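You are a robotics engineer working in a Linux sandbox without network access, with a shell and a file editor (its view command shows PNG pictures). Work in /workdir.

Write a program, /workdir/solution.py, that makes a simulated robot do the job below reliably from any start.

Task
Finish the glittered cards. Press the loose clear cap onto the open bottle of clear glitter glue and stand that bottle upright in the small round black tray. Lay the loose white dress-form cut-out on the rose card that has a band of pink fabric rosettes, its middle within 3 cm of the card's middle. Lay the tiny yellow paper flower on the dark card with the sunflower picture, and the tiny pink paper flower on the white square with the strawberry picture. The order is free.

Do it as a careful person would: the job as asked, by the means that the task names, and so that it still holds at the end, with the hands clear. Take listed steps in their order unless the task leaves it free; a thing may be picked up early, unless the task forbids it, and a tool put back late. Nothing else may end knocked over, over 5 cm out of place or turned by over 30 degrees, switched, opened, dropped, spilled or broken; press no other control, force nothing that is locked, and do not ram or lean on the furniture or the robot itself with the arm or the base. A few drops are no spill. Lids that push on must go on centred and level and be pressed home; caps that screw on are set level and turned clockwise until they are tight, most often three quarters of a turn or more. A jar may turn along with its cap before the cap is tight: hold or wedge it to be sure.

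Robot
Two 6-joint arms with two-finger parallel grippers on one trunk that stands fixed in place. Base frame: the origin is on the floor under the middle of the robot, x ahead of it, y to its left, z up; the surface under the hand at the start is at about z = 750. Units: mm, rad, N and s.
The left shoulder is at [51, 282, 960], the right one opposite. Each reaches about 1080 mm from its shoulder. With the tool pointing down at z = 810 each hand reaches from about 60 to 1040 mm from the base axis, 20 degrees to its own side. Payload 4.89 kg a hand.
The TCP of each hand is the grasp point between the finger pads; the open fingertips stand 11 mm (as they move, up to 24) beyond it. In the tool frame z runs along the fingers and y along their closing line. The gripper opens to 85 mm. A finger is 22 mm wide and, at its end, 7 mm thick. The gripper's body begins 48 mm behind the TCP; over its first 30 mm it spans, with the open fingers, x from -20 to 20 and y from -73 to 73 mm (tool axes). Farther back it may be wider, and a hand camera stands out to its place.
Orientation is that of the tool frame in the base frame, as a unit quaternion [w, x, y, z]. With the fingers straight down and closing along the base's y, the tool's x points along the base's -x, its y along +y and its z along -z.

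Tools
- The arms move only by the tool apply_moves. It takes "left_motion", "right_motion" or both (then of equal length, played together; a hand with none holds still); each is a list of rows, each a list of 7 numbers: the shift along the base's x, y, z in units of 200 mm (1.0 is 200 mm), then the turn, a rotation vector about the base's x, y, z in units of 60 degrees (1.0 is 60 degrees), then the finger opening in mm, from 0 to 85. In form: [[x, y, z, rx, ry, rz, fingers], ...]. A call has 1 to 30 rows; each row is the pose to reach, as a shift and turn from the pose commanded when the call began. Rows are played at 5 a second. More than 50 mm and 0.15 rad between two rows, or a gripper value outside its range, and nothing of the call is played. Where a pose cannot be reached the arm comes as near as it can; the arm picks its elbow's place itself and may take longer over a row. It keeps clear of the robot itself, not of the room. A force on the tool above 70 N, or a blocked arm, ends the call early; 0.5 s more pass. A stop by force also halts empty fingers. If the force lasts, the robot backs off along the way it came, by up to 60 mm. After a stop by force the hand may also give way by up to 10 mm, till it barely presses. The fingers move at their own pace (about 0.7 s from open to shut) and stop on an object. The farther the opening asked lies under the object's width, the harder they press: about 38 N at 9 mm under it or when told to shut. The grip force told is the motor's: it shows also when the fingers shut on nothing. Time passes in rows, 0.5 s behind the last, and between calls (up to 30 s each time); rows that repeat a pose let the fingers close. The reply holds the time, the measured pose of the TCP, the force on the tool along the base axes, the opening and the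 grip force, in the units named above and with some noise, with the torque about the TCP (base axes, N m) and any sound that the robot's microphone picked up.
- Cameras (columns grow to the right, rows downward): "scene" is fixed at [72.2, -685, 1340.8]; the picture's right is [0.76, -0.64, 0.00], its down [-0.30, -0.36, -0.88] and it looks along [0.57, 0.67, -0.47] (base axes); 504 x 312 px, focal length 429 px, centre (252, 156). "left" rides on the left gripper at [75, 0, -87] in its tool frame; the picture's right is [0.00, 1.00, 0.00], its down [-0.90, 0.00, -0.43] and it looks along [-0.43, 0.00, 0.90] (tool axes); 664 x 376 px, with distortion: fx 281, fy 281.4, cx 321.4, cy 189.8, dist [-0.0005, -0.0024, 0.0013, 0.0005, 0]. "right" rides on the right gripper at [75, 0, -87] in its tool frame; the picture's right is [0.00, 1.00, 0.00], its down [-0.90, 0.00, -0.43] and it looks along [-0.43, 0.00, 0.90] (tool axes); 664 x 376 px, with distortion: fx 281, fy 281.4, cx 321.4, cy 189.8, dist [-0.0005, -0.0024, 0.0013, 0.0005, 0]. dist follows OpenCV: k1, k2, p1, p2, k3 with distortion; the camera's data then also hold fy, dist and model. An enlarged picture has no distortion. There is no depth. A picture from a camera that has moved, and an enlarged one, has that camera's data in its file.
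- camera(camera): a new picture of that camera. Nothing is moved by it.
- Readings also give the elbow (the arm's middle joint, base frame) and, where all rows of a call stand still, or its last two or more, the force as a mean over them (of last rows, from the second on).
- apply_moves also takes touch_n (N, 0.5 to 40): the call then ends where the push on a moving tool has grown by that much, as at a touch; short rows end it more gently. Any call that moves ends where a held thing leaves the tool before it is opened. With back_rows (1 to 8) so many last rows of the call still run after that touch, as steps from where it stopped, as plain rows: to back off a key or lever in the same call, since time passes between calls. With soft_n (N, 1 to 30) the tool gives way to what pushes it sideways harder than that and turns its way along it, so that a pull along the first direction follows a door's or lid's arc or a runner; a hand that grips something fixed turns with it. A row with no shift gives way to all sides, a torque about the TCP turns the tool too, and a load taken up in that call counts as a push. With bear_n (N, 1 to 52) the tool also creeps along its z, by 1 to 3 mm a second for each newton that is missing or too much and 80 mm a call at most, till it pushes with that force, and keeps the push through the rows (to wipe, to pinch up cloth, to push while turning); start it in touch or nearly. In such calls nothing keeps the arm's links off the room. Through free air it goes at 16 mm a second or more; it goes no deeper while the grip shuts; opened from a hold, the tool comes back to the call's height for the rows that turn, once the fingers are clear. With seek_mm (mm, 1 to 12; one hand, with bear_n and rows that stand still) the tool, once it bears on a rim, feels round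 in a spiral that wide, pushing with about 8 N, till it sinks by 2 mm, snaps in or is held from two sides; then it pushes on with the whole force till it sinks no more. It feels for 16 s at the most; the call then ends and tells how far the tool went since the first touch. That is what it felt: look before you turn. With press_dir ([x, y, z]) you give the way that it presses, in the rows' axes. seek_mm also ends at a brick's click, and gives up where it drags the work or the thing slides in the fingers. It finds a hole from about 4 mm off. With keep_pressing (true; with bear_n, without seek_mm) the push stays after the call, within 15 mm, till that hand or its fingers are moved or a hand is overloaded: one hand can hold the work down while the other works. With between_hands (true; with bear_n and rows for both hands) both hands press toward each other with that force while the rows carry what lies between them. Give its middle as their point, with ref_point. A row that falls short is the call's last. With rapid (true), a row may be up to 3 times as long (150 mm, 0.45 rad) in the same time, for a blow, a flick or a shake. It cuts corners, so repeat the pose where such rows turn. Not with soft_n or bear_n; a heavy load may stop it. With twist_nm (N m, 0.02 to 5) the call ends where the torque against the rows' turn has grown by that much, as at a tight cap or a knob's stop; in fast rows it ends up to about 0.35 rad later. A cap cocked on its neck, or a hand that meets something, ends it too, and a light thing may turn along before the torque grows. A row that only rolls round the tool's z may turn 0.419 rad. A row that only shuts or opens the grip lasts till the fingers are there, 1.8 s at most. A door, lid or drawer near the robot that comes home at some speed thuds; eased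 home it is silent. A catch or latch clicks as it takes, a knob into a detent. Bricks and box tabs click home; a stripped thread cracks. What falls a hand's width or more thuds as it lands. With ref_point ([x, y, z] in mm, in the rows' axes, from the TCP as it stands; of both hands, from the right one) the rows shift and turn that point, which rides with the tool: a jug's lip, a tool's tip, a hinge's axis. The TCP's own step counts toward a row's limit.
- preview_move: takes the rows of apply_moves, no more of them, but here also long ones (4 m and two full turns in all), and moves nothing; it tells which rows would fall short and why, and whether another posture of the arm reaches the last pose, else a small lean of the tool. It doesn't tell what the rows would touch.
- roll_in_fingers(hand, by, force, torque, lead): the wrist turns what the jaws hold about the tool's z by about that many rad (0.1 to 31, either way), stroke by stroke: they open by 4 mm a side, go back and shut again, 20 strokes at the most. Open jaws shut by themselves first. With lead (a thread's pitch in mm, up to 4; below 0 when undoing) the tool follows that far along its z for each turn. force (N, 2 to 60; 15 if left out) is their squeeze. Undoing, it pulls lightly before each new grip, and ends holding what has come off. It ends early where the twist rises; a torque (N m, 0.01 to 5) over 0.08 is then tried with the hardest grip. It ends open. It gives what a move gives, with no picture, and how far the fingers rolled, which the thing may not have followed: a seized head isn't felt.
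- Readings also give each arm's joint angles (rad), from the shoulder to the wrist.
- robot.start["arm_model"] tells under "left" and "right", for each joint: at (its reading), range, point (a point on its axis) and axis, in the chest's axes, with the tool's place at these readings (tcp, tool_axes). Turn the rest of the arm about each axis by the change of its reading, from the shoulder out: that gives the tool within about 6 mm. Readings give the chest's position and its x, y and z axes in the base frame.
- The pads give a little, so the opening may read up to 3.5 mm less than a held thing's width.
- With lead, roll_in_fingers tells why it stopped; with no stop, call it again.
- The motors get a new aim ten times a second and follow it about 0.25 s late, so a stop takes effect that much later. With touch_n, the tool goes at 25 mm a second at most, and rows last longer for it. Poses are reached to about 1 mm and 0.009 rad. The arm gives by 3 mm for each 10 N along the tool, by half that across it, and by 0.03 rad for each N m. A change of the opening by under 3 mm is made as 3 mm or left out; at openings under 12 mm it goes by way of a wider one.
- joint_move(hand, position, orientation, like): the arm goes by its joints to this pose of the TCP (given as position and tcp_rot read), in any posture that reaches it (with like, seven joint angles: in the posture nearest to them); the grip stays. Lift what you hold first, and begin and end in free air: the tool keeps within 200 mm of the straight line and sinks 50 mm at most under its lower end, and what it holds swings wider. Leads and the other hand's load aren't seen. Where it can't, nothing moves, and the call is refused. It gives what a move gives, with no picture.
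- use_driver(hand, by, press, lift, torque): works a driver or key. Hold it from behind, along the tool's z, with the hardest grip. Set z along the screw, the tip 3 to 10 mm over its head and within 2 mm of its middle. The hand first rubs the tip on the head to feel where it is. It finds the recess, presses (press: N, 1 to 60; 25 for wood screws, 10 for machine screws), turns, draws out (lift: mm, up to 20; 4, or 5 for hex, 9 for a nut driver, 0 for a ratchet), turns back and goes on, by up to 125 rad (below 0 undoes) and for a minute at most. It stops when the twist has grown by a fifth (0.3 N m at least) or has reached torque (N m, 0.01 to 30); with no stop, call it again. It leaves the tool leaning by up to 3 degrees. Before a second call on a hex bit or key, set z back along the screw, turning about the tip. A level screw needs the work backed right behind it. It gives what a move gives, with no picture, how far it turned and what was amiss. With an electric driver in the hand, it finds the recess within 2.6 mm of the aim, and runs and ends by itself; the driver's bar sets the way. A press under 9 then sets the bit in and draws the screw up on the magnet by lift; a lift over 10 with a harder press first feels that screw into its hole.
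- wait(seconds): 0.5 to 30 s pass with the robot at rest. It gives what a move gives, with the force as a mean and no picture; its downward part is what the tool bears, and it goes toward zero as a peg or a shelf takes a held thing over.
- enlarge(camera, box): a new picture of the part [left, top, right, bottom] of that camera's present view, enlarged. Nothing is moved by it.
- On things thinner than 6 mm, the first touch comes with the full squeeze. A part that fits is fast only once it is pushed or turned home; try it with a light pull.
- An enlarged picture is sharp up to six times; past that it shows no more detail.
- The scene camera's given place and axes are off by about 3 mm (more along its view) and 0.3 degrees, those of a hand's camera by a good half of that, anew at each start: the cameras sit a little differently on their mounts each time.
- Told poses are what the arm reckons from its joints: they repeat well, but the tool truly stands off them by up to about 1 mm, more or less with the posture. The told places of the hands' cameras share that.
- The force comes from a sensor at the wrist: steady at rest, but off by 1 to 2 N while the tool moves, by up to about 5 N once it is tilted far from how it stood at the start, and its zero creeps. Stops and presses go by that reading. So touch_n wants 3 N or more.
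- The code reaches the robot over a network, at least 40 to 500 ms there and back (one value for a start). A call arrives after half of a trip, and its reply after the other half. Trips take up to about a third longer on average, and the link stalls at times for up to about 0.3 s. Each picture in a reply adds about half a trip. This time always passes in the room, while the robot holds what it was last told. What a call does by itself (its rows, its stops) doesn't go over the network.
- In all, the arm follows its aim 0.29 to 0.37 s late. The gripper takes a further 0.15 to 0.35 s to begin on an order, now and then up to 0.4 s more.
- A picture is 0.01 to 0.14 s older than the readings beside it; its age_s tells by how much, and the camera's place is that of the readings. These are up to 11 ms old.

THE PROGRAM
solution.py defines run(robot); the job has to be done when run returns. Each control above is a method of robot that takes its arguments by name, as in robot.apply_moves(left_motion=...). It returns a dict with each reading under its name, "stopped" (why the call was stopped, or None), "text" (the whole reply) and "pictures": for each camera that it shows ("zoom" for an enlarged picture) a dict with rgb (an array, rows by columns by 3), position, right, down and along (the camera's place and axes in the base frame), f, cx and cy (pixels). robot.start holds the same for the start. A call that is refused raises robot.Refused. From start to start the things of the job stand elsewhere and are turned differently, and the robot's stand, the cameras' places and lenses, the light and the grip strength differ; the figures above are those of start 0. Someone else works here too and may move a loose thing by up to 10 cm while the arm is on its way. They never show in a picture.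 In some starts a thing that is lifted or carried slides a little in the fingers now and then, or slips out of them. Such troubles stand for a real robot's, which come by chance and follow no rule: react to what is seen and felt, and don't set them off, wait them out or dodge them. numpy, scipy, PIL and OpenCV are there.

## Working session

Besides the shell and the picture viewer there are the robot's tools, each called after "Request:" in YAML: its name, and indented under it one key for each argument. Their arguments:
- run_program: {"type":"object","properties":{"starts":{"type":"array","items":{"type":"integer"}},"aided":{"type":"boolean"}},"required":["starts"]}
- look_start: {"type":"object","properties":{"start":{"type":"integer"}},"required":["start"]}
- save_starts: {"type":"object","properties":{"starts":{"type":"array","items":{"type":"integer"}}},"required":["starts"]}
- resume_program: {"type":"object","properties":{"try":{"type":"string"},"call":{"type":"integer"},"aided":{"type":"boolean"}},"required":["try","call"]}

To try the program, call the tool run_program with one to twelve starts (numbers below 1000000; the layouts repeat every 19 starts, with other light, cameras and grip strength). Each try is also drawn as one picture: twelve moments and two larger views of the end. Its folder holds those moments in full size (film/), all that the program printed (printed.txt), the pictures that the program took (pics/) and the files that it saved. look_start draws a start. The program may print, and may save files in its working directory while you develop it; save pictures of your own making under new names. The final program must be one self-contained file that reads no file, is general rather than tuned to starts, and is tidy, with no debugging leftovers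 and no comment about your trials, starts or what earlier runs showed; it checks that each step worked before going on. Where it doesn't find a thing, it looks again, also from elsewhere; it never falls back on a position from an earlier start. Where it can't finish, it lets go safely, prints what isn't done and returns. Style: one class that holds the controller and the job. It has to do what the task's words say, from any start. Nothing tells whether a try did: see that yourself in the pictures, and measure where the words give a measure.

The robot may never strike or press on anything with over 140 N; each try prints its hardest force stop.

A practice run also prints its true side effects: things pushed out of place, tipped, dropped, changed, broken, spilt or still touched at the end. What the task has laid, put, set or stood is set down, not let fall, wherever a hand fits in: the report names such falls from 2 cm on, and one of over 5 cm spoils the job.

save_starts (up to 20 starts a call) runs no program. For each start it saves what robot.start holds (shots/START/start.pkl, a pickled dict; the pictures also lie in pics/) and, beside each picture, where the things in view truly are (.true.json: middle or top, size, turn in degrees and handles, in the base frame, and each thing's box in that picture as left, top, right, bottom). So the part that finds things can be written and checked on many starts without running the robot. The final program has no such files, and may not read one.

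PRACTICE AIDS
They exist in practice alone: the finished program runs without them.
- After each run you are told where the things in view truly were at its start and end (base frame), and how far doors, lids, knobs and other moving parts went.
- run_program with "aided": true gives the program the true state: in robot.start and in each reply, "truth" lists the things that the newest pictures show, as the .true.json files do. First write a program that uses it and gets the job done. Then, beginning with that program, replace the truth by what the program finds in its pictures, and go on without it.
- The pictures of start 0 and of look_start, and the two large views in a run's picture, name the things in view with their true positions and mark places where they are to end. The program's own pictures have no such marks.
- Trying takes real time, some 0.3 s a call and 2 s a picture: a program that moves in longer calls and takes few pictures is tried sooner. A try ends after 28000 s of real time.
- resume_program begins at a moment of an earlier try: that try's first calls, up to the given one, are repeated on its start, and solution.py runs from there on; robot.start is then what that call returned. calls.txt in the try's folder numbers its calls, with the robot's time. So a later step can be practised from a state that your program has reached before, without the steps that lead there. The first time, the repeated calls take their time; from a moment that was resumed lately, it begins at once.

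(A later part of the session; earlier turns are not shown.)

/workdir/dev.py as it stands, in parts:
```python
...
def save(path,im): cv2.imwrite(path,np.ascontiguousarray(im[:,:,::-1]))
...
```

View /workdir/m.png

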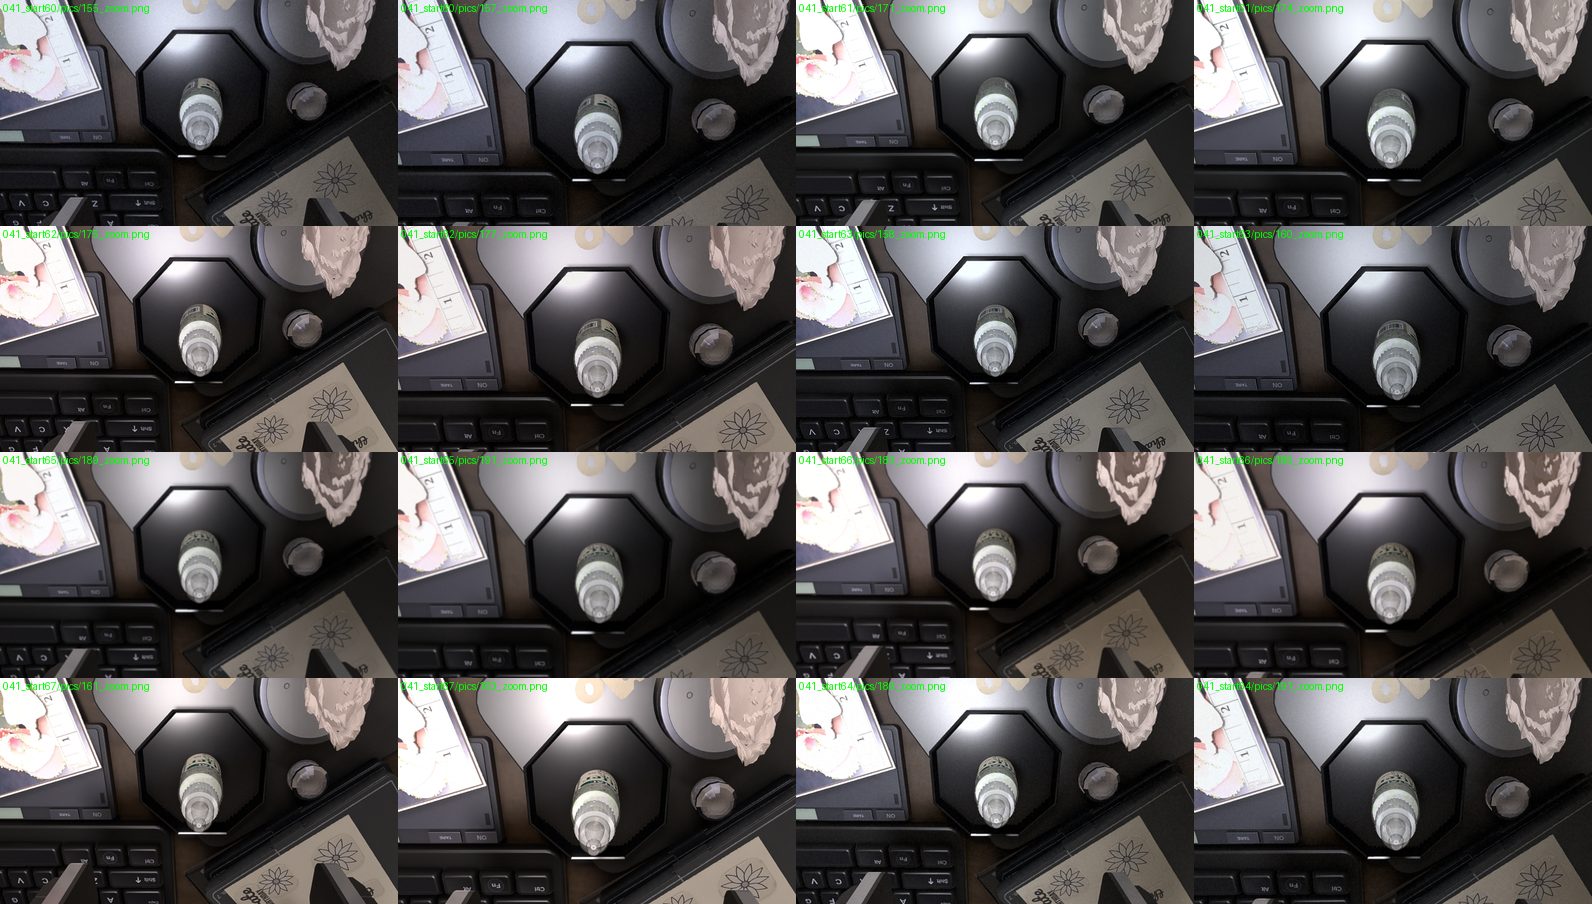

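```bash
cd /workdir && python - <<'E'
import glob
from PIL import Image, ImageDraw
S=[60,61,62,63,65,66,67,64]
M=Image.new('RGB',(200*8,2*300))
for k,s in enumerate(S):
    z=sorted(glob.glob(f'runs/041_start{s}/pics/*zoom.png'))
    for r,f in enumerate((z[0],z[-8])):
        im=Image.open(f).convert('RGB')
        c=im.crop((332-55,110,332+55,275)).resize((200,300),Image.LANCZOS)
        M.paste(c,(200*k,300*r)); ImageDraw.Draw(M).text((200*k+3,300*r+3),f'{s} {f[-12:-9]} '+('before' if r==0 else 'end'),fill=(0,255,0))
M.save('m2.png')
E
for s in 60 61 62 63 64 65 66 67 68 69; do echo -n "$s: "; cmp runs/041_start$s/solution.py solution.py && echo same; done; grep -n -i "snap\|bear" runs/041_start60/calls.txt | head
```

```text
60: same
61: same
62: same
63: same
64: same
65: same
66: same
67: same
68: same
69: same
```

View /workdir/m2.png

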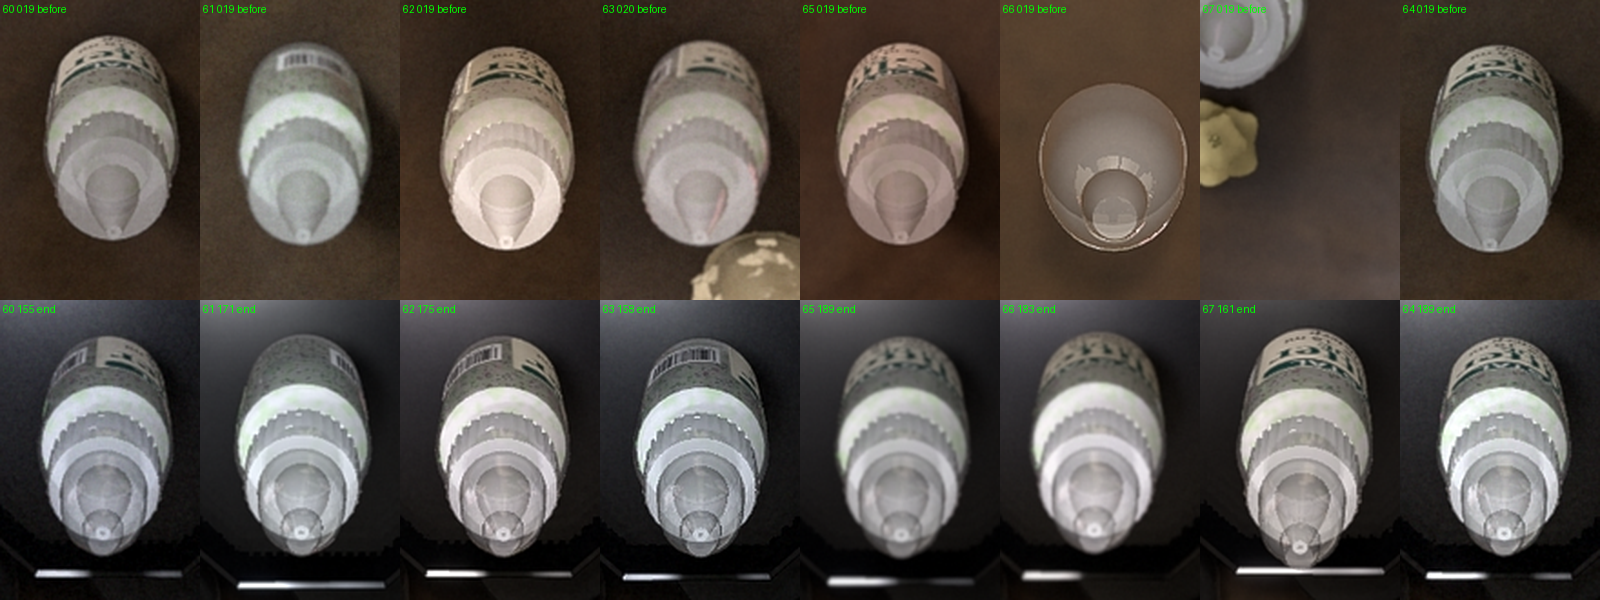

